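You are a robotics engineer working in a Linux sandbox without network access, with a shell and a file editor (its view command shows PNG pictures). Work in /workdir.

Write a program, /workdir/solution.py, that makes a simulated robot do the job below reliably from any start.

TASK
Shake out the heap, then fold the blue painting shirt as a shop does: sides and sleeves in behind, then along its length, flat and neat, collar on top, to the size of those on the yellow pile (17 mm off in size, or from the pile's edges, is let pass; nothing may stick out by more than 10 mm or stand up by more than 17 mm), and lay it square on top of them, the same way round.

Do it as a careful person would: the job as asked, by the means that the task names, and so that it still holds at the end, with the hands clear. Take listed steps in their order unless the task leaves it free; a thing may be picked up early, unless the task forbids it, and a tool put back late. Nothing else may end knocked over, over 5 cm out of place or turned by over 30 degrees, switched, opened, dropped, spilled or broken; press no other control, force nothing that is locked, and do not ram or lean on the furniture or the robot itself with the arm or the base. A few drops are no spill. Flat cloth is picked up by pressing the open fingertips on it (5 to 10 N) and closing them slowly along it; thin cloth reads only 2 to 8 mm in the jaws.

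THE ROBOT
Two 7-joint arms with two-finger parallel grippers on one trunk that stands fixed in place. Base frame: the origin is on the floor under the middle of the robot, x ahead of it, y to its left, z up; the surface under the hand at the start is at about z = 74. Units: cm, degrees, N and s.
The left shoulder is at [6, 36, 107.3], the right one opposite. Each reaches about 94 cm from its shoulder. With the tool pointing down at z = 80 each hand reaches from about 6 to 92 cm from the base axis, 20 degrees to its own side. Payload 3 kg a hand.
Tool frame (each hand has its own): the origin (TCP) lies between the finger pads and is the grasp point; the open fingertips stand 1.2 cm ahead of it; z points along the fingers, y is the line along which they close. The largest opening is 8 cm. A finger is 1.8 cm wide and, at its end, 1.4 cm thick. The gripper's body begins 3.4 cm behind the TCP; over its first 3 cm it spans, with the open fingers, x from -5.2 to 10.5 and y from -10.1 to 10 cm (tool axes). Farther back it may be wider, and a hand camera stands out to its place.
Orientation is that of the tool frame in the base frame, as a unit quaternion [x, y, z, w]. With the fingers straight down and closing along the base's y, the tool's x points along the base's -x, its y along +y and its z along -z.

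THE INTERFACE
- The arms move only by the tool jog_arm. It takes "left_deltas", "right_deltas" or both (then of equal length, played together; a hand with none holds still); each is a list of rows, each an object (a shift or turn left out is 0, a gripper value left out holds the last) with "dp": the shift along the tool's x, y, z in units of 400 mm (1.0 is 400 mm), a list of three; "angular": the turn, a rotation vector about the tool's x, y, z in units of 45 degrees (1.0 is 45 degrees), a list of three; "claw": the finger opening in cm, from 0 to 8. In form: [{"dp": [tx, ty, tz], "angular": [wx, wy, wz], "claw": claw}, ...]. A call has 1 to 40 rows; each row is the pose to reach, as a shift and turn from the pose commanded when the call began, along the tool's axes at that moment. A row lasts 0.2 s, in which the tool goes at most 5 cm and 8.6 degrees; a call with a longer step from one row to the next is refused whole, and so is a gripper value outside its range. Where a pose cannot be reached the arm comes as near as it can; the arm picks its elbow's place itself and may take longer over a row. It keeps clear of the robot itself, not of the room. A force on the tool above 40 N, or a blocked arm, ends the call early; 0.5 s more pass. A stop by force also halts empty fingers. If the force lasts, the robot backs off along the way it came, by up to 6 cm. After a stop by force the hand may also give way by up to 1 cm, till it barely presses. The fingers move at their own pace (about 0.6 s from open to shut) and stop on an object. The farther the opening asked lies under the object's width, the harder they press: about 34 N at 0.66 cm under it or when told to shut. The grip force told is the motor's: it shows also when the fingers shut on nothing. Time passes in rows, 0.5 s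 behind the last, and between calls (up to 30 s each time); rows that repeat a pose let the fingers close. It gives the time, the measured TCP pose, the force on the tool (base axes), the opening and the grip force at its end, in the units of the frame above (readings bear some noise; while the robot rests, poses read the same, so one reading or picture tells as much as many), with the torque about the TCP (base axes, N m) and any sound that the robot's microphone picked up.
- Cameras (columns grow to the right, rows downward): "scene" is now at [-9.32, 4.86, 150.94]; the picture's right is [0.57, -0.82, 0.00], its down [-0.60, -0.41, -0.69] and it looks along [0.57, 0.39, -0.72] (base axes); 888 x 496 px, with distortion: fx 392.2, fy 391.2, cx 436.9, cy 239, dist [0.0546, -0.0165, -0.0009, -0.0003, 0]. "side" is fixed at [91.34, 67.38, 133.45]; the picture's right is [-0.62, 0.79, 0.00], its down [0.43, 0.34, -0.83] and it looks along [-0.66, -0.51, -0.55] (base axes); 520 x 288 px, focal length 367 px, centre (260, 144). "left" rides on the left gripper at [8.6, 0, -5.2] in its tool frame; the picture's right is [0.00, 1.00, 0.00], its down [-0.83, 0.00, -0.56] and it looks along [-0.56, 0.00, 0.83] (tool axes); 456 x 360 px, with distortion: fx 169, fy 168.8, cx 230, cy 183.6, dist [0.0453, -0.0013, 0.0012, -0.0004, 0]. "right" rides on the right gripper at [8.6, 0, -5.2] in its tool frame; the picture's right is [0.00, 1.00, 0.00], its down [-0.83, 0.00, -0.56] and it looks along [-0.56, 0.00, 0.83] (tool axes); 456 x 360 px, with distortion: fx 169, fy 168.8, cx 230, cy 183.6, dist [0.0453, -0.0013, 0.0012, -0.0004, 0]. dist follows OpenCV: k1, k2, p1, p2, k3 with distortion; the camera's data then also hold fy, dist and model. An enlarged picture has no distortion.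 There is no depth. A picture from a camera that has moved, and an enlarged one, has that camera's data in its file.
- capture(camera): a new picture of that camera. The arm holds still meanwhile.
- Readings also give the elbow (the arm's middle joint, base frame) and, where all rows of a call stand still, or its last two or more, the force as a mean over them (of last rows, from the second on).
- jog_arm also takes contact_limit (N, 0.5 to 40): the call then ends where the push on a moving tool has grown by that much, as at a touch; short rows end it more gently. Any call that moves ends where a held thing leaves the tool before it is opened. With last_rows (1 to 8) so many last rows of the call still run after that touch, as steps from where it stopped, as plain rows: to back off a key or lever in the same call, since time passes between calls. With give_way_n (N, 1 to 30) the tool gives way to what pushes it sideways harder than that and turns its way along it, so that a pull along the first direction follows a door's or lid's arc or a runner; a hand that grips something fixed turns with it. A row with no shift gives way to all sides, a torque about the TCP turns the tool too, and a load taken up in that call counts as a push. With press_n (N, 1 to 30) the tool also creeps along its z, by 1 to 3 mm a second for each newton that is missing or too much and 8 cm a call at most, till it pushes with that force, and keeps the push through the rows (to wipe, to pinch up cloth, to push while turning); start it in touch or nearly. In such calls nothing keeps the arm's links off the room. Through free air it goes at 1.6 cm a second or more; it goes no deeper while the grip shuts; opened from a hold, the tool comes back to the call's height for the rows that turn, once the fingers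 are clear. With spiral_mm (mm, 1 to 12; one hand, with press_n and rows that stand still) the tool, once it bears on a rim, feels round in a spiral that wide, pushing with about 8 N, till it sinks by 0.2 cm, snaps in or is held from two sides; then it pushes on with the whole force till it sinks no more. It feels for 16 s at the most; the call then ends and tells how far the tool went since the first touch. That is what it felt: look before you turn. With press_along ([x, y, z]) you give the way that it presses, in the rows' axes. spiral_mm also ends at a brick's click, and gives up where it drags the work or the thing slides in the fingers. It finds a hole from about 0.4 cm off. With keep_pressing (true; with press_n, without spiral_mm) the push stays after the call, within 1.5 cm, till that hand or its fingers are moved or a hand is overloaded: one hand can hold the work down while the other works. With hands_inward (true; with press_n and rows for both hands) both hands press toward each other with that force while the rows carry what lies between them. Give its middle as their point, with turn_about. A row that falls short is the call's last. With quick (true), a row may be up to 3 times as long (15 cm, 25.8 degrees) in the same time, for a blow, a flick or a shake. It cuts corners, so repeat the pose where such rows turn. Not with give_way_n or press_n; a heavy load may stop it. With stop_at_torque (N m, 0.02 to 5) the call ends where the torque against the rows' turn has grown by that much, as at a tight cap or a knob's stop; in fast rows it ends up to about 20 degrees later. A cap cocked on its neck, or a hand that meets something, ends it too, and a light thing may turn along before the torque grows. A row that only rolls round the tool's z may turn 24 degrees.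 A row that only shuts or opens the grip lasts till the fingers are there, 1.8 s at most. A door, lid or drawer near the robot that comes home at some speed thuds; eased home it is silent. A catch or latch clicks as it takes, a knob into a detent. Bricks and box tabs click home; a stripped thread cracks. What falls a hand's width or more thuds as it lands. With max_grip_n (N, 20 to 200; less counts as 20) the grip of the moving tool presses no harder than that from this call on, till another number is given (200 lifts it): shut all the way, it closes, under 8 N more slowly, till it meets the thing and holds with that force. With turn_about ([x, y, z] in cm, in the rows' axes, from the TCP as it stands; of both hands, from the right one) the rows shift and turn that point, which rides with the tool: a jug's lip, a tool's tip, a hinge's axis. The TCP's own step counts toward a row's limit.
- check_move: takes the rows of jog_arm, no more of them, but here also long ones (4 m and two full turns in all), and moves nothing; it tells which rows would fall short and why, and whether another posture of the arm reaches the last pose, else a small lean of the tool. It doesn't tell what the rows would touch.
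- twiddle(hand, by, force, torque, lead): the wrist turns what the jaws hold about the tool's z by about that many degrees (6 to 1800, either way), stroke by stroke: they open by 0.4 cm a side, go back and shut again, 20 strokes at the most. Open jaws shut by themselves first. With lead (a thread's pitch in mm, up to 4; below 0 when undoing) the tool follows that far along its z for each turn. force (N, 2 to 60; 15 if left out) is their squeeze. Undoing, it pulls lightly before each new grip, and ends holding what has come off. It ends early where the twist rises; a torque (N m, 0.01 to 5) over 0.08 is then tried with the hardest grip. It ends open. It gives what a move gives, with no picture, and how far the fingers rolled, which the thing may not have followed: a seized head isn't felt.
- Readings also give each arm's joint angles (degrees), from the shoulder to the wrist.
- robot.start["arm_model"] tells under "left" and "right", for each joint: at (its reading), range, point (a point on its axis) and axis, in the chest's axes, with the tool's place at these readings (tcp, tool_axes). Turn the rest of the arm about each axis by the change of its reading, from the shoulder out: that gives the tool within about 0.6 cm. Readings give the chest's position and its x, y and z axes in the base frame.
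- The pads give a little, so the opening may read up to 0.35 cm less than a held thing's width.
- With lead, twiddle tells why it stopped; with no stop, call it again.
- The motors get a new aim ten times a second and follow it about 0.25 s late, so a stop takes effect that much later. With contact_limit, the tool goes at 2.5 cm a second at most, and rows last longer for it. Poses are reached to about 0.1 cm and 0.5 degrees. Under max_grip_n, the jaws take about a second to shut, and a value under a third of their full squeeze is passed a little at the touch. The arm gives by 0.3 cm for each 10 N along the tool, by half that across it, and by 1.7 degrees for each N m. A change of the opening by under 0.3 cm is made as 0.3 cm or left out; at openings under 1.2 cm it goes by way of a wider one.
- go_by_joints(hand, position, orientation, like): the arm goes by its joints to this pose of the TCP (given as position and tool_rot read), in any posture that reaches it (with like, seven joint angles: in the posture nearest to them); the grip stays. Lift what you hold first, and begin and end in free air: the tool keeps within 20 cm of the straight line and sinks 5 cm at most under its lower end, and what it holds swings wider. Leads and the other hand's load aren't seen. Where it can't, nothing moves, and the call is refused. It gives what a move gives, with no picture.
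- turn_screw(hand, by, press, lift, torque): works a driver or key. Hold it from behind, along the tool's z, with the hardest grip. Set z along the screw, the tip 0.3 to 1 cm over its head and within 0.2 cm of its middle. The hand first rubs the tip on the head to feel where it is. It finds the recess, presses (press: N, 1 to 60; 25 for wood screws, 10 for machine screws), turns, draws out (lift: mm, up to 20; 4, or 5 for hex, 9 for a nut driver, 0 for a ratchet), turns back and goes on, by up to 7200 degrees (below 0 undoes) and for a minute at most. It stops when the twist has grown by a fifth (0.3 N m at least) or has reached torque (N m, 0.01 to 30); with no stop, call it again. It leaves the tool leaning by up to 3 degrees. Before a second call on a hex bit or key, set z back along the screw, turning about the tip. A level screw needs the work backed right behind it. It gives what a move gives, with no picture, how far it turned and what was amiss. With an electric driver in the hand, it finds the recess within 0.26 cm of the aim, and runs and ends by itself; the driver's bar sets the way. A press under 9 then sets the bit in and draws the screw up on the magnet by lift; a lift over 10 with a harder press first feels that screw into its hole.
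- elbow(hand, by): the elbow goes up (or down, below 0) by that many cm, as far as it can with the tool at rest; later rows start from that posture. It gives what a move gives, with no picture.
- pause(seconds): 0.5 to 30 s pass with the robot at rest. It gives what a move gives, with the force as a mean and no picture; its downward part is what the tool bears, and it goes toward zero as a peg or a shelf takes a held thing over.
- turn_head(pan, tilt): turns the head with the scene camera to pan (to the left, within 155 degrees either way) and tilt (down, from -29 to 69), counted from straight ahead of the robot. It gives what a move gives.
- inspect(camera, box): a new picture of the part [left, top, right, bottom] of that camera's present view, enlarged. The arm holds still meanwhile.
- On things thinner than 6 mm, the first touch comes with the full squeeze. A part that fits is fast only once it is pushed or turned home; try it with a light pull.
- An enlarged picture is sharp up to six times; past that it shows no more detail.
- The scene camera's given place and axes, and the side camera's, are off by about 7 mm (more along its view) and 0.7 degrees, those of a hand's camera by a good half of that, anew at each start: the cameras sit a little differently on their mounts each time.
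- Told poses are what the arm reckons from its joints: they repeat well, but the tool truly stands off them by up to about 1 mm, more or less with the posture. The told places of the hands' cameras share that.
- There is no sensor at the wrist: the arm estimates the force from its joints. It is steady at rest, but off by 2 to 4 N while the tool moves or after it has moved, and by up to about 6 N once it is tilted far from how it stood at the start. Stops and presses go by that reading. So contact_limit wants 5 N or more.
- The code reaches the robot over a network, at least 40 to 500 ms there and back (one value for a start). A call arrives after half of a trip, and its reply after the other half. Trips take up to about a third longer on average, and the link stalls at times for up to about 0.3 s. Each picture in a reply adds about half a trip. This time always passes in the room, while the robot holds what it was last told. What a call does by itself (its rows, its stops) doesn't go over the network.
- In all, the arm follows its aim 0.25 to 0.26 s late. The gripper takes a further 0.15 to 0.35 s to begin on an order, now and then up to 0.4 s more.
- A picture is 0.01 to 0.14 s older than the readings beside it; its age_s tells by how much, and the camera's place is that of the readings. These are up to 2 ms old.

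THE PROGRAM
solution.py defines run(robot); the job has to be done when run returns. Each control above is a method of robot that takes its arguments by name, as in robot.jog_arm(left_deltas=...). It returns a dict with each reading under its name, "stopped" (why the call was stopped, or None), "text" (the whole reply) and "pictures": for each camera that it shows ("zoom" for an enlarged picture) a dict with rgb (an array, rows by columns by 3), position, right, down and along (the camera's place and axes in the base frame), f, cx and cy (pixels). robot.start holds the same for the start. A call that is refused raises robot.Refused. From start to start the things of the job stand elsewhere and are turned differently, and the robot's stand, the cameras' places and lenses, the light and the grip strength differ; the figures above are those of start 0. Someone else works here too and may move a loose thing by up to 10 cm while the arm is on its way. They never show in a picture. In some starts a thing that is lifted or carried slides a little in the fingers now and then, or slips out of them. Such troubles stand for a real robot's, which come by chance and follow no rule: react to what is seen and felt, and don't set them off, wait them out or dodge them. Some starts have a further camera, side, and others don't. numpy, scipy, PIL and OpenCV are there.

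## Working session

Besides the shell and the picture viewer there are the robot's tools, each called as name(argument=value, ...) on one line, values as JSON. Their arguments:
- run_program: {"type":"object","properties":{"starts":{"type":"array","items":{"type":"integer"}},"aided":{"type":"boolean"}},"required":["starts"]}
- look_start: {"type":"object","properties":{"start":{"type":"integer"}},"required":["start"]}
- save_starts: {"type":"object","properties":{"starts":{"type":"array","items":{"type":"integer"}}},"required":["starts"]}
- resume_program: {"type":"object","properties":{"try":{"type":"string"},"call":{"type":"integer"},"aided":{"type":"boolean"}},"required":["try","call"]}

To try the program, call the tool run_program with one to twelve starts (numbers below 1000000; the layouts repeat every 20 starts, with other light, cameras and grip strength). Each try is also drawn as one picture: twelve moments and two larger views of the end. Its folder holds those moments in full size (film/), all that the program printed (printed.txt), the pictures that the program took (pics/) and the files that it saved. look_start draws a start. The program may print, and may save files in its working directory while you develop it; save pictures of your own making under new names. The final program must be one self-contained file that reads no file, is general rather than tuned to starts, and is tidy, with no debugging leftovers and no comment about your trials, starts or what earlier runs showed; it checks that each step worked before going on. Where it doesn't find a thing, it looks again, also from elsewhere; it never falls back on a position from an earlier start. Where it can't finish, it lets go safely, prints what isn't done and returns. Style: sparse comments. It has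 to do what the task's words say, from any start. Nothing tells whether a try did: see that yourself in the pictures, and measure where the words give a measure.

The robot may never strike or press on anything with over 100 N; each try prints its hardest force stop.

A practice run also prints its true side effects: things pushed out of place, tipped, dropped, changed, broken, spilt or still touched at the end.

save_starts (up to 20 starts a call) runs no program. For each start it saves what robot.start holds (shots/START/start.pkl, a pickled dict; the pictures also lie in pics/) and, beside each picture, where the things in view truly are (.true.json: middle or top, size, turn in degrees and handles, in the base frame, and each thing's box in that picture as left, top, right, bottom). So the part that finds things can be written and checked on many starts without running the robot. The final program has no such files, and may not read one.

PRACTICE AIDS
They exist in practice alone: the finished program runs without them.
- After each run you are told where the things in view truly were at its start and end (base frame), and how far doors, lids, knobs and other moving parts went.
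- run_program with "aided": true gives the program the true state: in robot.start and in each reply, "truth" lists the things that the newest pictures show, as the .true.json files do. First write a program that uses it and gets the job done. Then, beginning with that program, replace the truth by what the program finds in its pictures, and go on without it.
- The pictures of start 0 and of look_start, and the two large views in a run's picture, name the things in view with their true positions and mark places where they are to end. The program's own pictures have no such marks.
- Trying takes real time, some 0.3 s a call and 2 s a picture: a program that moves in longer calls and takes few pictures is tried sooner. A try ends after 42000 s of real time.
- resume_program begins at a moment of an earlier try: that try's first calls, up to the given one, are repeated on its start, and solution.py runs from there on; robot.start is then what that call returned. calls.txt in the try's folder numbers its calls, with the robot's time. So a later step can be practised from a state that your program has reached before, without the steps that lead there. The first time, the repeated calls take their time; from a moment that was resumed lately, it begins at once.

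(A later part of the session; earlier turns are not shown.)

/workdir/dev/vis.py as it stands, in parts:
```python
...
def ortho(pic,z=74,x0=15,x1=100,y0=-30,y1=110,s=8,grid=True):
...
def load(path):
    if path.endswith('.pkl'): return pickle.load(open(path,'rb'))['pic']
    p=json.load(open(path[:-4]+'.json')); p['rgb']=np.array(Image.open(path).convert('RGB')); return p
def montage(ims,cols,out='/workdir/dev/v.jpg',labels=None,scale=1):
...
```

View /workdir/dev/v.jpg

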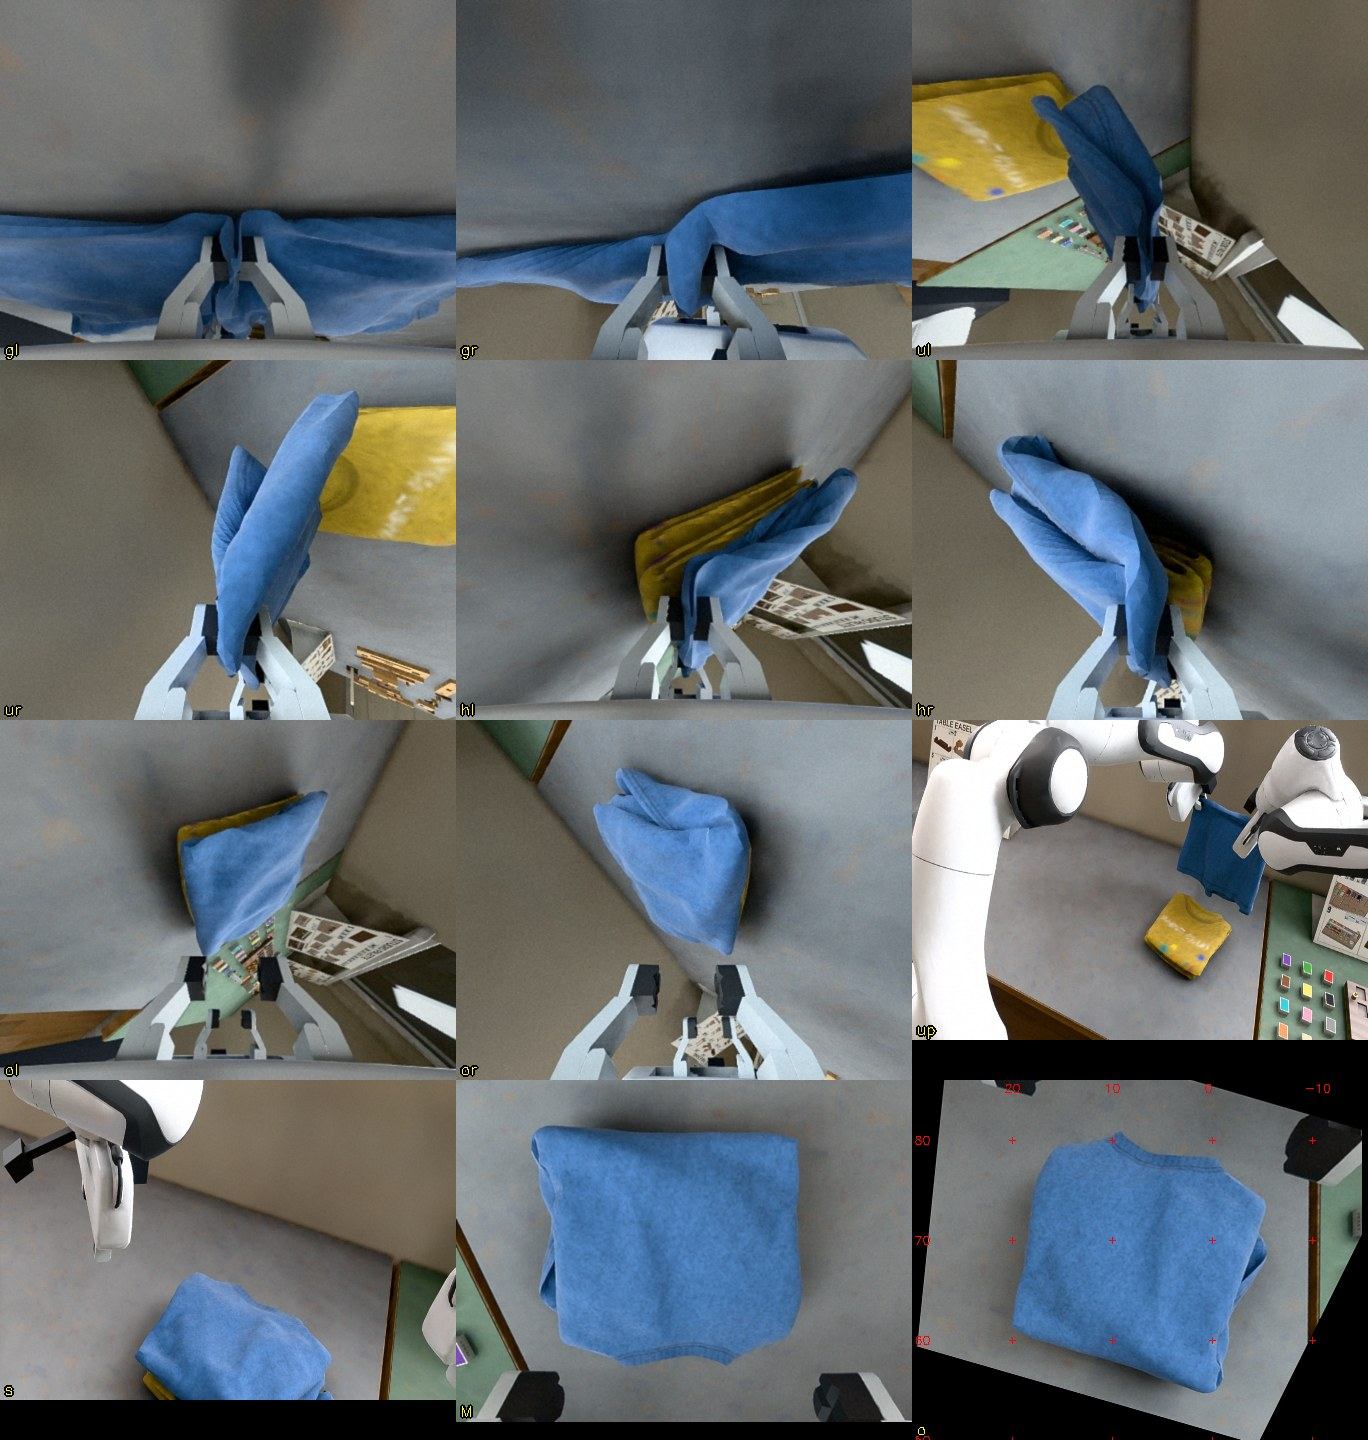

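```bash
cd /workdir; for k in 0 1 2 3 4 5 6 7 8 9 10 11; do echo "== $k"; grep -hE 'pinch|hang|tip' runs/003_start$k/log.txt runs/003_start$k/printed.txt 2>/dev/null| cut -c1-140; done | head -150; ls runs/003_start5 runs/003_start5/pics
```

```text
== 0
hang 114.09642401979318 20.863575980206832
tip [19.29096946 15.99444159] [-0.42971863  0.90296284]
[pinch down] t=23.2 real=1864 stop=None l:[49.8 50.1 78.1] F[-0.4, -0.8, 2.0] w1.26 r:[18.2 18.2 76. ] F[0.4, 0.9, -0.1] w8.0
[pinch press] t=24.3 real=1941 stop=None l:[49.8 50.  78.1] F[-0.4, -0.8, 2.0] w1.26 r:[18.2 18.2 75.6] F[0.3, 0.2, 0.0] w8.0
[pinch shut] t=26.0 real=2058 stop=None l:[49.8 50.  78.1] F[-0.3, -0.7, 1.9] w1.26 r:[18.2 18.1 75.6] F[0.4, 0.2, 0.0] w0.0
hang 76.92020006816603 65.05979993183396 41.730721843998616
tip [44.27295122 55.16289833] [ 0.10340128 -0.99463972]
[pinch down] t=45.1 real=2380 stop=None l:[44.7 52.7 76.3] F[-1.3, -1.1, 4.7] w7.94 r:[ 41.9  16.9 120.1] F[1.0, 1.5, -2.4] w0.0
[pinch press] t=46.6 real=2492 stop=None l:[44.7 52.8 76.2] F[-1.5, -0.9, 6.6] w7.94 r:[ 41.9  16.9 120.1] F[0.2, 1.6, -2.0] w0.0
[pinch shut] t=51.3 real=2839 stop=None l:[44.7 52.7 76.2] F[1.9, 0.3, 6.8] w0.99 r:[ 41.9  16.9 120.1] F[0.3, 2.2, -1.7] w0.0
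== 1
hang 111.97938438564859 22.9406156143514
tip [47.20215032 30.22587336] [-0.18466595  0.98280135]
[pinch down] t=19.9 real=1841 stop=None l:[49.9 50.  78.1] F[-0.1, -0.7, 2.1] w1.5 r:[44.8 25.8 89.7] F[1.4, 0.0, -1.1] w6.0
[pinch press] t=21.3 real=1956 stop=None l:[49.9 50.  78.1] F[-0.3, -0.7, 2.1] w1.5 r:[44.8 25.9 88.5] F[1.1, -1.6, 0.8] w6.0
[pinch shut] t=22.7 real=2068 stop=None l:[49.9 50.  78.1] F[-0.3, -0.8, 2.0] w1.5 r:[44.8 25.9 88.3] F[2.1, -1.4, 0.8] w0.0
hang 76.80891860903066 65.28108139096935 43.67276255196945
tip [49.58012183 54.89474999] [ 0.23254927 -0.97258462]
[pinch down] t=39.1 real=2352 stop=None l:[50.  53.5 76.9] F[-5.0, 1.1, 22.8] w5.97 r:[ 42.   17.  120.3] F[2.9, -1.2, -0.2] w0.0
[pinch press] t=40.5 real=2499 stop=None l:[49.9 53.4 77.2] F[0.3, 1.1, 9.1] w6.0 r:[ 42.   17.  120.2] F[3.2, -0.6, -0.2] w0.0
[pinch shut] t=43.2 real=2762 stop=None l:[50.  53.4 77.3] F[0.2, -1.2, 6.4] w0.57 r:[ 42.   17.  120.2] F[3.2, -0.9, 0.4] w0.0
== 2
hang 118.06149163483812 16.878508365161878
tip [52.78805669 31.54436224] [0.2321865  0.97267128]
[pinch down] t=21.6 real=1703 stop=None l:[50.  50.  78.1] F[-2.0, -0.5, 0.7] w1.21 r:[51.2 31.  85.6] F[3.1, 0.3, 0.7] w7.99
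[pinch press] t=23.0 real=1803 stop=None l:[50.  50.  78.1] F[-2.0, -0.5, 0.9] w1.21 r:[51.2 31.  84.4] F[2.2, -0.2, 1.1] w7.99
[pinch shut] t=24.8 real=1933 stop=None l:[50.  50.  78.1] F[-2.1, -0.5, 0.8] w1.21 r:[51.2 30.9 84.3] F[2.6, -1.1, 1.6] w0.0
hang 78.80233996721024 2.737660032789762 -1.0355642349306429
tip [52.52642058 56.29055365] [-0.12776518 -0.99180445]
[pinch down] t=38.9 real=2142 stop=None l:[52.1 53.8 76.2] F[-1.5, 0.7, 2.5] w7.97 r:[41.9 17.  95. ] F[1.9, -1.7, -0.6] w0.0
[pinch press] t=40.3 real=2248 stop=None l:[52.2 53.9 76. ] F[-2.4, 0.6, 6.7] w7.97 r:[41.9 17.  95. ] F[1.6, -1.4, -0.1] w0.0
[pinch shut] t=43.7 real=2554 stop=None l:[52.2 53.8 76. ] F[-1.5, 0.2, 6.6] w1.01 r:[41.9 17.  95. ] F[2.2, -0.6, -0.7] w0.0
== 3
hang 112.46729400775067 22.592705992249336
tip [51.71351999 31.3364777 ] [0.01615732 0.99986946]
[pinch down] t=27.7 real=1707 stop=None l:[49.9 50.  78.1] F[-0.3, -0.4, 2.3] w0.63 r:[46.3 24.7 92. ] F[-0.2, -1.8, -0.1] w6.01
[pinch press] t=29.4 real=1778 stop=None l:[49.9 50.  78.1] F[-0.3, -0.4, 2.3] w0.63 r:[46.4 24.6 91.2] F[0.1, -1.1, 2.4] w6.01
[pinch shut] t=31.2 real=1864 stop=None l:[49.9 50.  78.1] F[-0.4, -0.4, 2.3] w0.63 r:[46.4 24.6 91.1] F[0.0, -0.7, 2.3] w0.0
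hang 77.81807039970843 64.23192960029158 46.37341112348828
tip [52.01648855 53.21665813] [-0.41972971 -0.90764915]
[pinch down] t=51.4 real=2083 stop=None l:[51.4 51.8 76.5] F[0.8, -1.1, 10.5] w5.98 r:[ 41.9  17.1 119.2] F[-0.4, 1.6, -0.6] w0.0
[pinch press] t=53.2 real=2183 stop=None l:[51.4 51.8 76.5] F[0.6, -1.8, 8.3] w5.98 r:[ 42.   17.1 119.1] F[-0.2, 1.8, -1.0] w0.0
[pinch shut] t=59.2 real=2662 stop=None l:[51.5 51.8 76.5] F[0.8, -3.3, 6.7] w0.69 r:[ 42.   17.1 119.1] F[-0.3, 1.8, -1.0] w0.0
== 4
hang 106.4239000716952 28.656099928304812
tip [49.31916458 29.12006605] [0.05390381 0.99854613]
[pinch down] t=21.6 real=1216 stop=None l:[50.  50.  82.7] F[1.0, 2.2, -1.4] w0.81 r:[49.4 31.5 78.2] F[0.2, -1.6, 0.5] w8.01
[pinch press] t=23.0 real=1315 stop=None l:[50.  50.  82.7] F[1.0, 2.1, -1.5] w0.81 r:[49.3 31.5 77. ] F[-0.1, -1.4, 1.1] w8.01
[pinch shut] t=28.6 real=1689 stop=None l:[50.  50.  82.7] F[0.9, 2.2, -1.3] w0.81 r:[49.3 31.4 76.3] F[-0.5, -2.0, 0.8] w0.78
hang 65.6391590509236 14.210840949076399 24.232757992645556
tip [43.20184583 37.99220487] [-0.08653444 -0.99624886]
[pinch down] t=45.3 real=2632 stop=None l:[43.  35.5 76.1] F[1.3, 0.9, -0.9] w7.98 r:[42.2 17.1 95. ] F[-2.2, -1.4, -0.9] w0.75
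[pinch press] t=46.7 real=2713 stop=None l:[43.  35.5 75.7] F[0.3, 2.7, 8.3] w7.98 r:[42.1 17.1 95. ] F[-2.6, -1.6, -1.2] w0.75
[pinch shut] t=52.4 real=2989 stop=None l:[43.1 35.5 75.7] F[3.3, 2.9, 7.1] w0.81 r:[42.1 17.1 95. ] F[-1.4, -0.9, 0.1] w0.75
== 5
hang 88.14231043814696 46.827689561853035
tip [43.90701528 29.00536748] [0.45004292 0.89300693]
[pinch down] t=24.4 real=951 stop=None l:[ 50.   49.9 100.8] F[1.2, 1.8, 1.4] w0.25 r:[44.6 30.5 76.2] F[-0.2, -0.6, -0.1] w6.0
[pinch press] t=26.0 real=999 stop=None l:[ 50.   49.9 100.8] F[1.2, 1.8, 1.3] w0.25 r:[44.6 30.5 75.6] F[-0.4, -1.4, 6.0] w5.97
[pinch shut] t=28.2 real=1078 stop=None l:[ 50.   49.9 100.8] F[1.1, 1.8, 1.2] w0.25 r:[44.6 30.6 75.5] F[-1.1, 0.2, 6.7] w0.57
hang 100.07679216834578 41.423207831654224 93.82496755600783
tip [43.38043615 34.47907909] [-0.24588664 -0.96929859]
[pinch down] t=48.4 real=1964 stop=None l:[43.  32.9 76.2] F[1.6, 1.5, 2.2] w6.0 r:[41.9 16.9 96.5] F[-3.1, -0.5, -0.2] w0.53
[pinch press] t=49.9 real=2030 stop=None l:[43.  32.9 76. ] F[0.0, 1.6, 1.8] w6.0 r:[41.9 16.9 96.5] F[-2.9, -0.6, -0.5] w0.53
[pinch shut] t=52.5 real=2191 stop=None l:[43.1 33.  75.9] F[1.1, 1.1, 5.8] w0.75 r:[41.9 16.9 96.5] F[-2.4, -0.7, -1.5] w0.53
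== 6
hang 117.15329952313621 17.816700476863787
tip [20.13358486 15.19959089] [-0.40192538  0.91567243]
[pinch down] t=22.6 real=2045 stop=None l:[50.  50.1 78.1] F[0.5, -1.1, 3.7] w1.5 r:[19.1 17.6 76.1] F[-0.1, -0.6, 0.8] w8.0
[pinch press] t=23.8 real=2149 stop=None l:[50.  50.1 78.1] F[0.5, -1.1, 3.8] w1.5 r:[19.1 17.6 75.6] F[0.2, -0.4, 1.6] w8.0
[pinch shut] t=25.4 real=2339 stop=None l:[50.  50.1 78.1] F[0.4, -1.1, 3.7] w1.5 r:[19.1 17.5 75.4] F[0.1, -0.2, 2.2] w0.0
hang 84.55311435038207 57.446885649617926 45.233319304684265
tip [44.45498409 53.97217975] [ 0.1353079 -0.9908036]
[pinch down] t=44.4 real=2731 stop=None l:[45.1 51.4 76.8] F[-2.7, 1.7, 21.7] w7.97 r:[ 41.8  17.  112.4] F[0.7, 1.3, 1.0] w0.0
[pinch press] t=45.9 real=2841 stop=None l:[45.  51.5 77.1] F[0.8, 0.3, 8.7] w8.0 r:[ 41.8  17.  112.4] F[0.3, 0.7, 0.8] w0.0
[pinch shut] t=48.8 real=3039 stop=None l:[45.  51.5 77. ] F[1.6, 2.1, 7.3] w0.82 r:[ 41.8  17.  112.4] F[0.1, 1.2, 1.3] w0.0
== 7
hang 103.91319919554866 31.03680080445133
tip [44.82368485 30.52292328] [0.27491855 0.96146752]
[pinch down] t=21.0 real=1377 stop=None l:[50.1 50.1 85.2] F[-0.9, 0.3, 0.1] w0.9 r:[44.5 29.  86.1] F[0.4, -0.7, 1.2] w6.01
[pinch press] t=22.4 real=1475 stop=None l:[50.1 50.1 85.2] F[-0.8, 0.3, 0.2] w0.9 r:[44.6 29.  85.5] F[-0.1, -0.8, 2.9] w6.01
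[pinch shut] t=23.8 real=1566 stop=None l:[50.1 50.1 85.2] F[-0.9, 0.2, 0.3] w0.9 r:[44.5 29.  85.3] F[0.1, -1.4, 1.2] w0.0
hang 71.60816399716317 70.39183600283683 33.21623140250163
tip [52.38982805 58.60839621] [-0.17970584 -0.98372039]
[pinch down] t=40.7 real=1719 stop=None l:[52.2 57.  76.4] F[-1.9, 0.7, 9.2] w5.98 r:[ 41.8  17.  121. ] F[0.9, 0.5, 1.0] w0.0
[pinch press] t=42.1 real=1782 stop=None l:[52.2 57.  76.4] F[-1.0, 2.4, 7.6] w5.98 r:[ 41.9  17.  120.9] F[2.3, 0.2, -0.5] w0.0
[pinch shut] t=47.7 real=2047 stop=None l:[52.2 57.  76.5] F[-1.0, -1.1, 7.0] w0.9 r:[ 41.9  17.  120.9] F[1.3, 1.0, 1.9] w0.0
== 8
hang 110.14301902368416 24.85698097631584
tip [51.21079748 30.4492848 ] [-0.00917344  0.99995792]
[pinch down] t=22.4 real=1220 stop=None l:[50.1 50.  78.9] F[-1.3, 0.9, 1.8] w0.71 r:[50.3 31.4 83.9] F[-1.6, -0.4, 1.2] w8.01
[pinch press] t=23.8 real=1329 stop=None l:[50.1 50.  78.9] F[-1.5, 0.7, 1.7] w0.71 r:[50.2 31.4 83.3] F[-1.2, 0.9, 1.0] w8.01
[pinch shut] t=25.6 real=1463 stop=None l:[50.1 50.  78.9] F[-1.6, 0.9, 1.7] w0.71 r:[50.2 31.4 83.2] F[-0.7, 1.1, 1.2] w0.0
hang 70.06849886490049 10.331501135099515 9.915244863414198
tip [48.40320716 53.03238415] [-0.02298552 -0.9997358 ]
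[pinch down] t=40.0 real=1692 stop=None l:[48.4 50.6 76.3] F[0.5, 2.5, 4.0] w8.01 r:[42. 17. 95.] F[0.0, 1.6, 0.6] w0.0
[pinch press] t=41.4 real=1756 stop=None l:[48.4 50.6 76.2] F[0.2, 2.9, 6.5] w7.99 r:[42. 17. 95.] F[0.1, 1.1, 0.9] w0.0
[pinch shut] t=44.4 real=1931 stop=None l:[48.5 50.6 76.3] F[0.9, 2.0, 9.6] w1.17 r:[42. 17. 95.] F[-0.3, 1.9, 0.2] w0.0
== 9
hang 97.78969906667179 37.290300933328226
tip [47.10847947 26.47497631] [-0.1213046   0.99261533]
[pinch down] t=20.7 real=1011 stop=None l:[50.  50.1 91.4] F[-0.8, 0.3, 0.4] w0.45 r:[47.  28.1 76.1] F[-1.5, -0.1, 2.7] w6.0
[pinch press] t=22.0 real=1067 stop=None l:[50.  50.1 91.4] F[-0.8, 0.3, 0.4] w0.45 r:[47.  28.2 75.9] F[-0.5, -1.2, 5.6] w6.0
[pinch shut] t=24.6 real=1181 stop=None l:[50.  50.1 91.4] F[-0.9, 0.2, 0.4] w0.45 r:[47.  28.3 75.8] F[-0.9, 0.9, 6.6] w0.49
hang 96.49892112590967 45.11107887409034 94.85358524011318
tip [38.17612538 44.84061243] [ 0.34358834 -0.93912036]
[pinch down] t=42.3 real=1974 stop=None l:[38.6 43.3 76.1] F[-0.6, 0.7, 1.3] w5.96 r:[ 42.1  17.1 100. ] F[-1.0, -1.1, 1.9] w0.49
[pinch press] t=43.7 real=2020 stop=None l:[38.7 43.3 75.7] F[-0.2, 0.1, 2.5] w5.96 r:[ 42.   17.1 100. ] F[-1.1, -0.8, 1.3] w0.49
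[pinch shut] t=45.6 real=2093 stop=None l:[38.6 43.3 75.5] F[-1.8, 0.9, 3.9] w0.36 r:[ 42.   17.1 100. ] F[-2.0, 0.2, 1.6] w0.49
== 10
hang 102.70945470179241 32.30054529820758
tip [42.10859619 37.58256005] [0.27062622 0.9626845 ]
[pinch down] t=18.7 real=1395 stop=None l:[50.  49.9 86.2] F[0.1, -2.0, -0.7] w0.94 r:[42.4 30.2 90.1] F[0.4, -0.5, -1.7] w8.0
[pinch press] t=20.1 real=1515 stop=None l:[50.  49.8 86.2] F[0.0, -2.1, -0.6] w0.94 r:[42.4 30.3 88.6] F[-0.3, -0.7, -0.1] w8.0
[pinch shut] t=21.9 real=1650 stop=None l:[50.  49.8 86.2] F[0.0, -2.1, -0.7] w0.94 r:[42.4 30.3 88.5] F[-1.0, -0.9, -0.4] w0.0
hang 74.75618137679143 32.09381862320856 28.46378275558821
tip [57.01081212 58.48204196] [-0.24799549 -0.96876119]
[pinch down] t=43.2 real=1832 stop=None l:[56.4 56.1 76. ] F[-0.4, -1.4, 0.5] w8.0 r:[41.8 17.1 94.9] F[0.6, -1.0, -1.3] w0.0
[pinch press] t=44.6 real=1882 stop=None l:[56.4 56.  75.5] F[-0.2, -1.2, 7.4] w8.0 r:[41.8 17.1 94.9] F[0.7, -0.9, -1.3] w0.0
[pinch shut] t=50.1 real=2125 stop=None l:[56.4 56.1 75.6] F[0.2, -1.3, 6.8] w0.66 r:[41.8 17.1 94.9] F[1.3, -0.5, -0.2] w0.0
== 11
hang 100.20157075545849 34.76842924454151
tip [52.33494005 24.69281792] [-0.13549861  0.99077754]
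[pinch down] t=23.4 real=1015 stop=None l:[50.  49.9 88.8] F[-0.4, -0.7, -1.8] w0.22 r:[52.1 26.3 76.2] F[-2.4, 0.3, 1.8] w6.02
[pinch press] t=25.0 real=1069 stop=None l:[50.  49.9 88.8] F[-0.4, -0.8, -1.8] w0.22 r:[52.2 26.2 75.7] F[-2.9, -5.0, 4.0] w5.98
[pinch shut] t=27.8 real=1179 stop=None l:[50.  49.9 88.8] F[-0.5, -1.5, -1.9] w0.22 r:[52.2 26.3 75.6] F[-1.7, -0.4, 6.7] w0.61
hang 99.31022509547762 42.37977490452238 102.05680996322602
tip [38.55046691 32.49545779] [-0.21087007 -0.9775141 ]
[pinch down] t=48.0 real=2037 stop=None l:[38.3 30.9 76.3] F[-0.8, 0.0, 1.7] w5.95 r:[42.  17.  97.3] F[-3.0, -1.7, 0.6] w0.51
[pinch press] t=49.5 real=2105 stop=None l:[38.3 31.  76.1] F[-0.6, 0.5, 5.3] w5.95 r:[42.  17.  97.3] F[-1.1, -2.4, 1.1] w0.51
[pinch shut] t=51.8 real=2246 stop=None l:[38.3 30.9 76.1] F[-0.4, -1.1, 6.7] w0.45 r:[42.  17.  97.3] F[-1.5, -2.0, 1.6] w0.51
runs/003_start5:
calls.txt
film
film.png
g1.pkl
g2.pkl
pics
printed.txt
s1r.pkl
s1s.pkl
s2l.pkl
s2s.pkl
s3a.pkl
s3s.pkl
solution.py
t1.pkl
t1s.pkl
t2.pkl
t2s.pkl
t3.pkl
t3s.pkl
t3z.pkl

runs/003_start5/pics:
000_left.json
000_left.png
000_right.json
000_right.png
000_scene.json
000_scene.png
000_side.json
000_side.png
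008_scene.json
008_scene.png
009_right.json
009_right.png
013_right.json
013_right.png
014_scene.json
014_scene.png
019_right.json
019_right.png
024_scene.json
024_scene.png
025_left.json
025_left.png
029_left.json
029_left.png
030_scene.json
030_scene.png
035_left.json
035_left.png
037_scene.json
037_scene.png
040_zoom.json
040_zoom.png
046_left.json
046_left.png
047_zoom.json
047_zoom.png
048_scene.json
048_scene.png
```

```bash
cd /workdir/dev; python -c "
from vis import *
ims=[];lab=[]
for k in (5,9,11):
    d=f'../runs/003_start{k}/'
    for n in ('s1s','s2s'): ims.append(load(d+n+'.pkl')['rgb'][20:380,250:650]); lab.append(f'{k}{n}')
    ims.append(cv2.resize(load(d+'s3s.pkl')['rgb'],(400,224))); lab.append('s3s')
    ims.append(ortho(load(d+'t3z.pkl'),74.4,25,85,5,72,6)); lab.append('t3z')
montage(ims,4,labels=lab)"
```

```text
(no output)
```

View /workdir/dev/v.jpg

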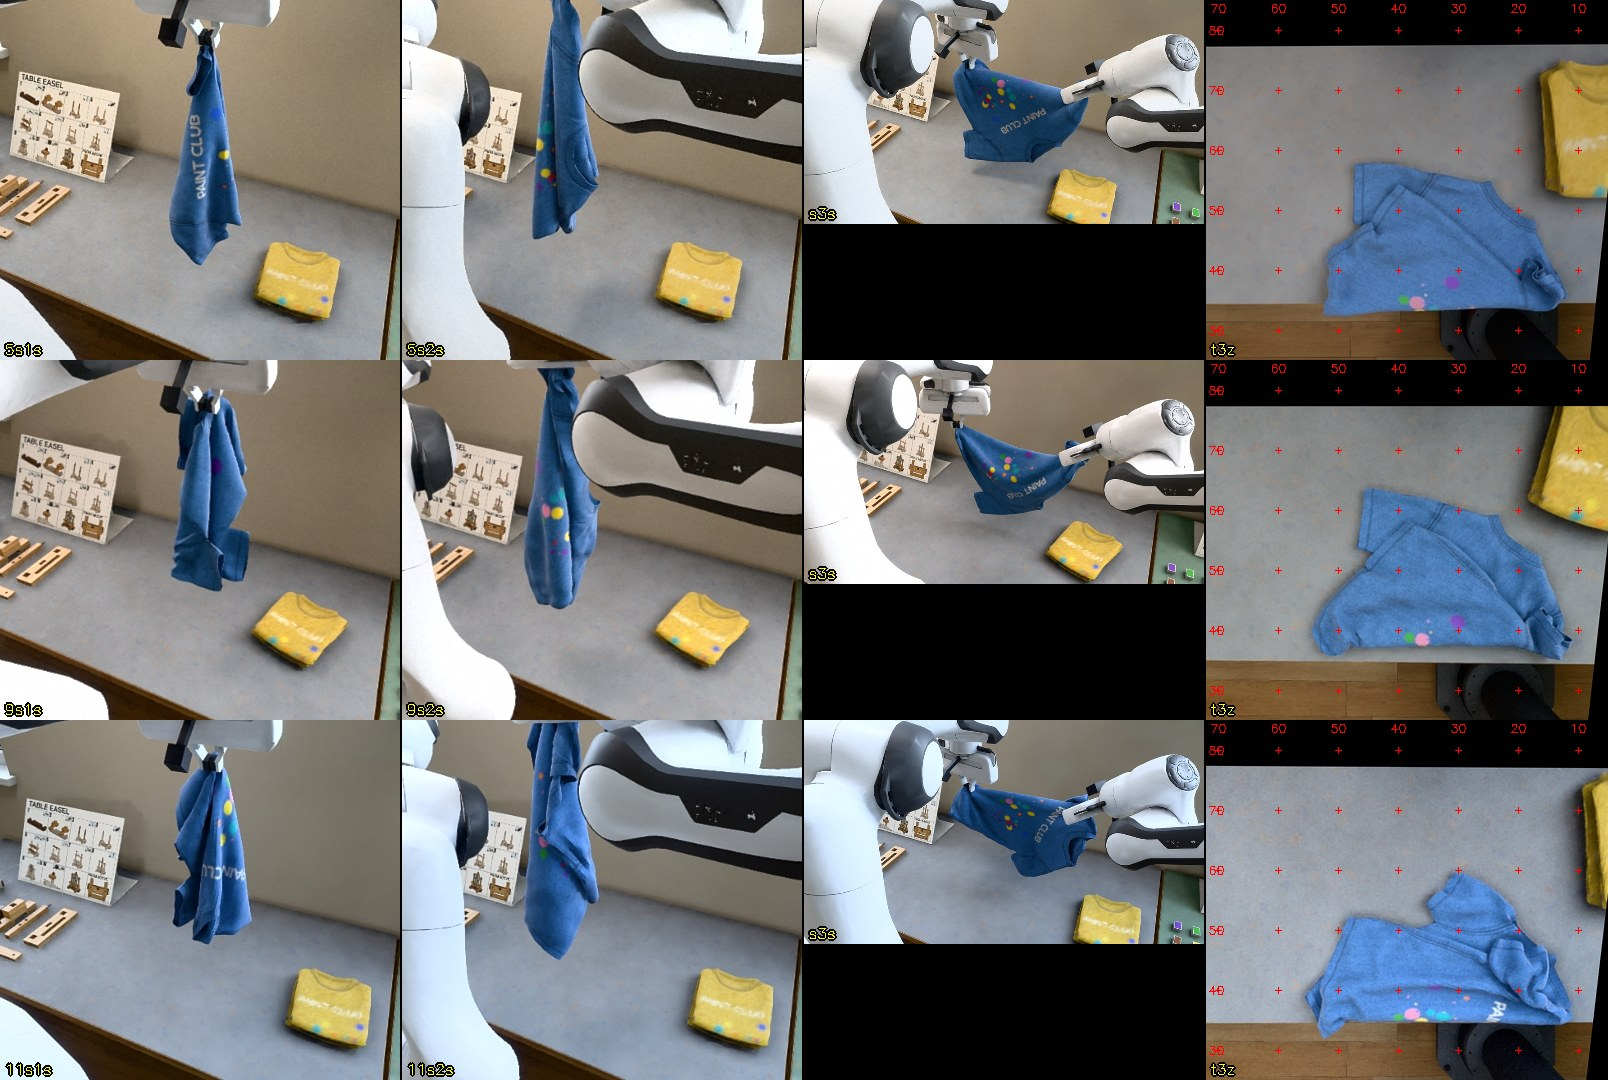

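```bash
cd /workdir/dev; python -c "
from vis import *
import json
ims=[];lab=[]
for k in range(12):
    d=f'../runs/003_start{k}/'
    ims.append(load(d+'s1s.pkl')['rgb'][20:300,350:570]); lab.append(f'{k}s1')
for k in range(12):
    p=load(f'../shots/{k}/pics/000_left.png'); o=ortho(p,75,40,75,22,56,7)
    T=json.load(open(f'../shots/{k}/pics/000_left.true.json')); T=T if isinstance(T,list) else T.get('things',T)
    t=[t for t in T if 'blue painting' in t['name']][0]
    for i,c in enumerate(t['own_corners']+[t['neck']]): cv2.putText(o,'HHSSN'[i],(int((56-c[1])*7)-5,int((75-c[0])*7)+5),0,.5,(255,255,0),2)
    ims.append(o); lab.append(k)
montage(ims,6,labels=lab)"; grep -h 'go\]' ../runs/003_start5/printed.txt | head -5 | cut -c1-140
```

```text
[go] t=2.7 real=47 stop=None l:[50.2 42.4 77.5] F[0.2, 1.2, 3.0] w8.0 r:[ 35. -15. 110.] F[-2.0, 0.8, 0.6] w8.0
[go] t=5.8 real=275 stop=None l:[50.1 42.4 77.5] F[2.9, 1.4, -0.1] w0.25 r:[ 35. -15. 110.] F[-2.1, 0.5, 0.7] w8.0
[go] t=9.5 real=488 stop=None l:[ 47.8  28.  135. ] F[0.7, 2.4, 0.1] w0.25 r:[ 35. -15. 110.] F[-2.0, -0.2, -2.0] w8.0
[go] t=16.7 real=749 stop=None l:[ 48.   23.9 124.9] F[1.8, 3.2, 0.4] w0.25 r:[ 35. -15. 110.] F[-3.0, 0.4, -0.2] w8.0
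[go] t=20.5 real=861 stop=None l:[ 50.   49.9 100.8] F[1.3, 3.5, 0.4] w0.25 r:[ 41.9  18.  100. ] F[-0.4, 0.6, -0.8] w8.0
```

View /workdir/dev/v.jpg

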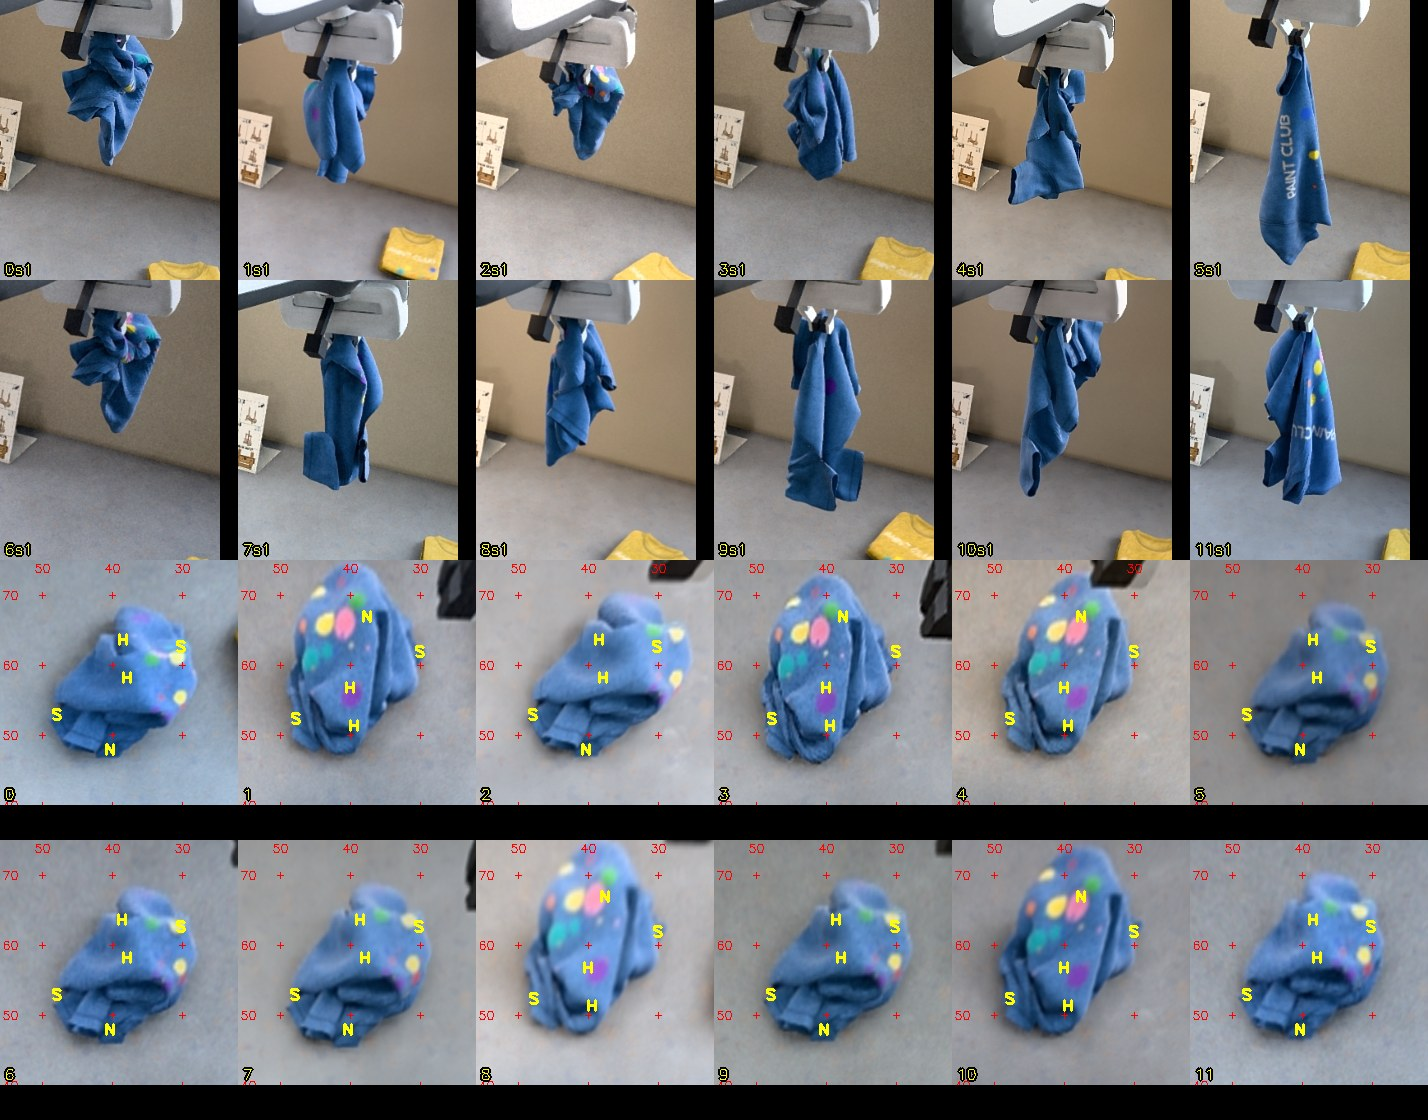

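```bash
cd /workdir/dev; ls ../runs/00[4-7]*/*.pkl | tr '\n' ' '; python -c "
from vis import *
n=['003_start5/t3z','003_start9/t3z','003_start11/t3z','007_start9/flat0','007_start9/flat','009_start9/A']
ims=[ortho(load('../runs/'+k+'.pkl'),74.4,28,88,5,68,8) for k in n]
montage(ims,3,labels=n)"
```

```text
../runs/004_start9/flat.pkl ../runs/004_start9/flatw.pkl ../runs/004_start9/gl.pkl ../runs/004_start9/gr.pkl ../runs/004_start9/hang.pkl ../runs/004_start9/laid.pkl ../runs/005_start9/cl.pkl ../runs/005_start9/cr.pkl ../runs/005_start9/flat.pkl ../runs/005_start9/hA_g.pkl ../runs/005_start9/hA_h.pkl ../runs/005_start9/hA_o.pkl ../runs/005_start9/hB_g.pkl ../runs/005_start9/hB_h.pkl ../runs/005_start9/hB_o.pkl ../runs/005_start9/sl_g.pkl ../runs/005_start9/sl_h.pkl ../runs/005_start9/sl_o.pkl ../runs/005_start9/strip.pkl ../runs/005_start9/strips.pkl ../runs/005_start9/up.pkl ../runs/006_start9/flat.pkl ../runs/006_start9/gl.pkl ../runs/006_start9/gr.pkl ../runs/006_start9/hang.pkl ../runs/006_start9/laid.pkl ../runs/007_start9/flat.pkl ../runs/007_start9/flat0.pkl ../runs/007_start9/hang.pkl ../runs/007_start9/laid.pkl 
```

View /workdir/dev/v.jpg

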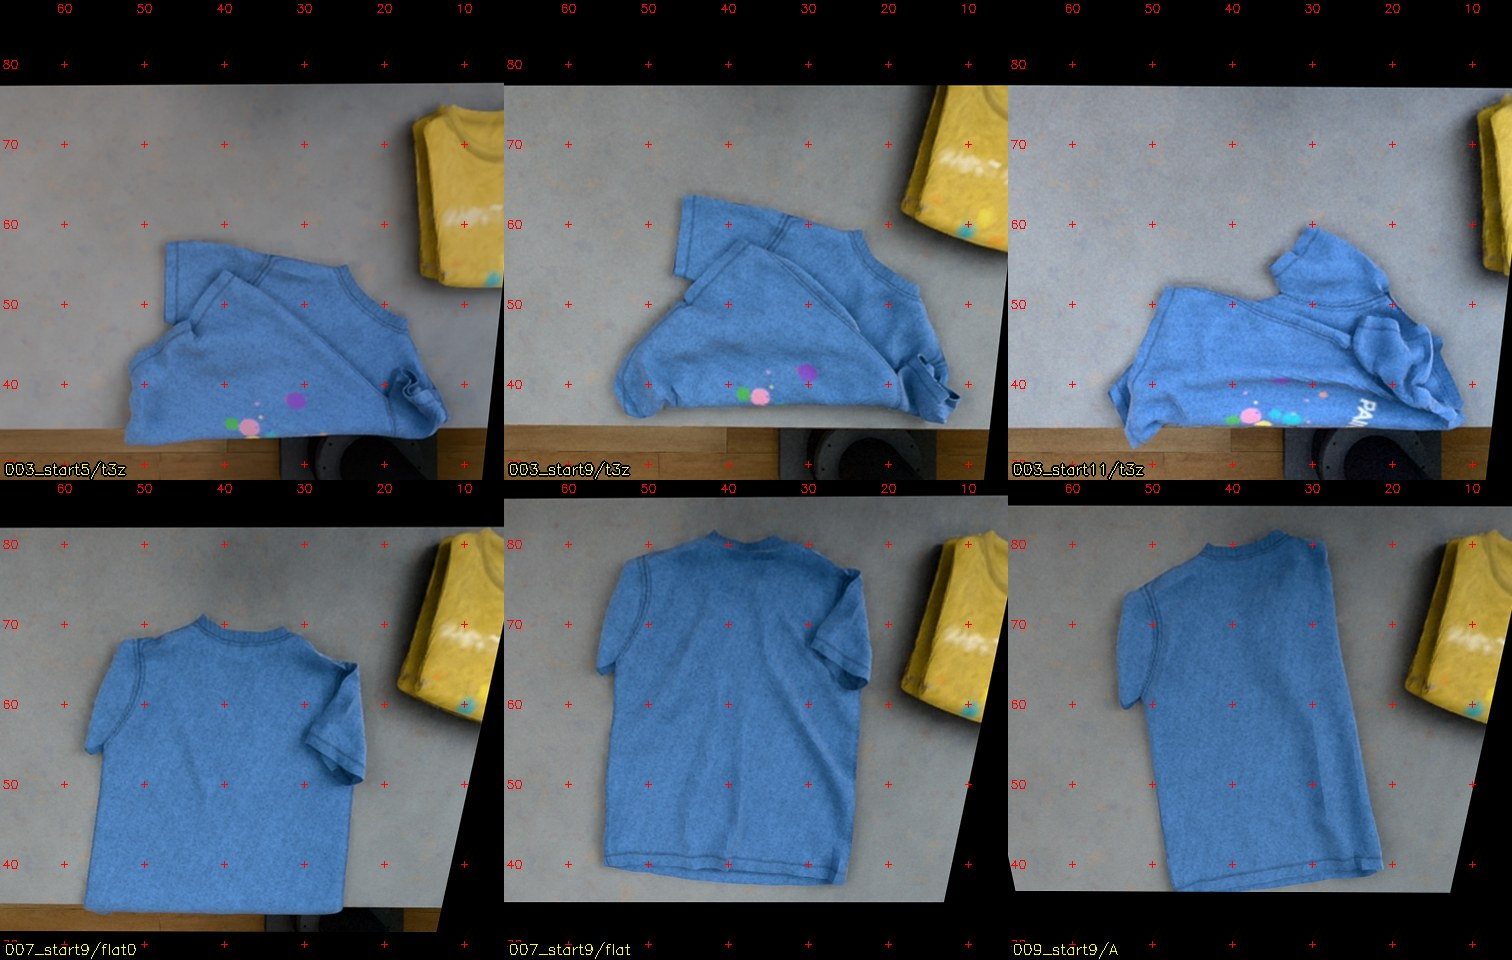

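```bash
cd /workdir/dev; python -c "
from vis import *
n=['004_start9/flat','005_start9/flat','006_start9/flat']
ims=[ortho(load('../runs/'+k+'.pkl'),74.4,28,88,5,68,8) for k in n]
n2=['004_start9/hang','007_start9/hang','007_start9/laid']
ims+=[cv2.resize(load('../runs/'+k+'.pkl')['rgb'],None,fx=.56,fy=.56) for k in n2]
montage(ims,3,labels=n+n2)"; cat r1.py | head -30
```

```text
def run(robot):
    b=Bot(robot)
    pl,pr=np.array([60.2,29.0]),np.array([46.5,14.9]); a=ang(pl-pr)
    rl,rr=ori(a-180,25,a+180),ori(a,25,a)
    b.go(left=[((58,42,100),ori(-70))])
    pinch2(b,{'left':(pl,rl),'right':(pr,rr)},over=12)
    b.snap('left','gl'); b.snap('right','gr')
    if min(b.st['left_grip_width'],b.st['right_grip_width'])<.1: return
    W=np.linalg.norm((b.pos('left')-b.pos('right'))[:2])-1.2
    def hold(pr,z,a,tr,out=0,tl=25):
        o=Rot.from_rotvec(-np.r_[unit(a),0]*np.radians(out))
        return dict(right=(np.r_[pr,z],ori(a,tr,a)),left=(np.r_[np.array(pr)+unit(a)*W,z],o*ori(a-180,tl,a+180)))
    def both(*hs,n=8,**kw):
        b.play({h:b.line(h,[x[h] for x in hs],n=n) for h in ('left','right')},'both',**kw)
    both(hold(pr+[0,6],100,a+5,30),hold((58,26),122,68,45,20,15))
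    shake(b,['left','right'],np.array([0,0,-10.]),2,1)
    b.snap('scene','hang',[250,20,650,300])
    both(hold((71,25),119,68,62,35,10),n=6)
    both(hold((54,32),97,68,45,20,18),hold((37,39),76.6,68,28),n=8)
    b.snap('scene','laid',[250,120,650,400])
    b.play({h:[(b.pos(h),b.rot(h),5),(b.pos(h)+[0,0,4],b.rot(h),5),(b.pos(h)+[0,0,8],b.rot(h),5)] for h in ('left','right')},'open')
    b.go(right=[((37,30,95),None,8),((35,-10,108),ori(40),8)],left=[(b.pos('left')+[0,0,12],None,8),((55,50,105),ori(-40),8)])
    look(b,(57,45),'flat')
    b.snap('left','flatw')
    if b.truth['lies_open']<.8: return
    for side in (1,-1):
        T=b.truth; C=np.array(T['own_corners'])[:,:2]; neck=np.array(T['neck'][:2])
        if side==1:
            d=(C[0]+C[1])/2-neck; d/=np.linalg.norm(d); u=rot2(d,90); N=neck; C0=C
        tip=max(C0[2:],key=lambda p:side*(p-N)@u); hem=max(C0[:2],key=lambda p:side*(p-N)@u)
```

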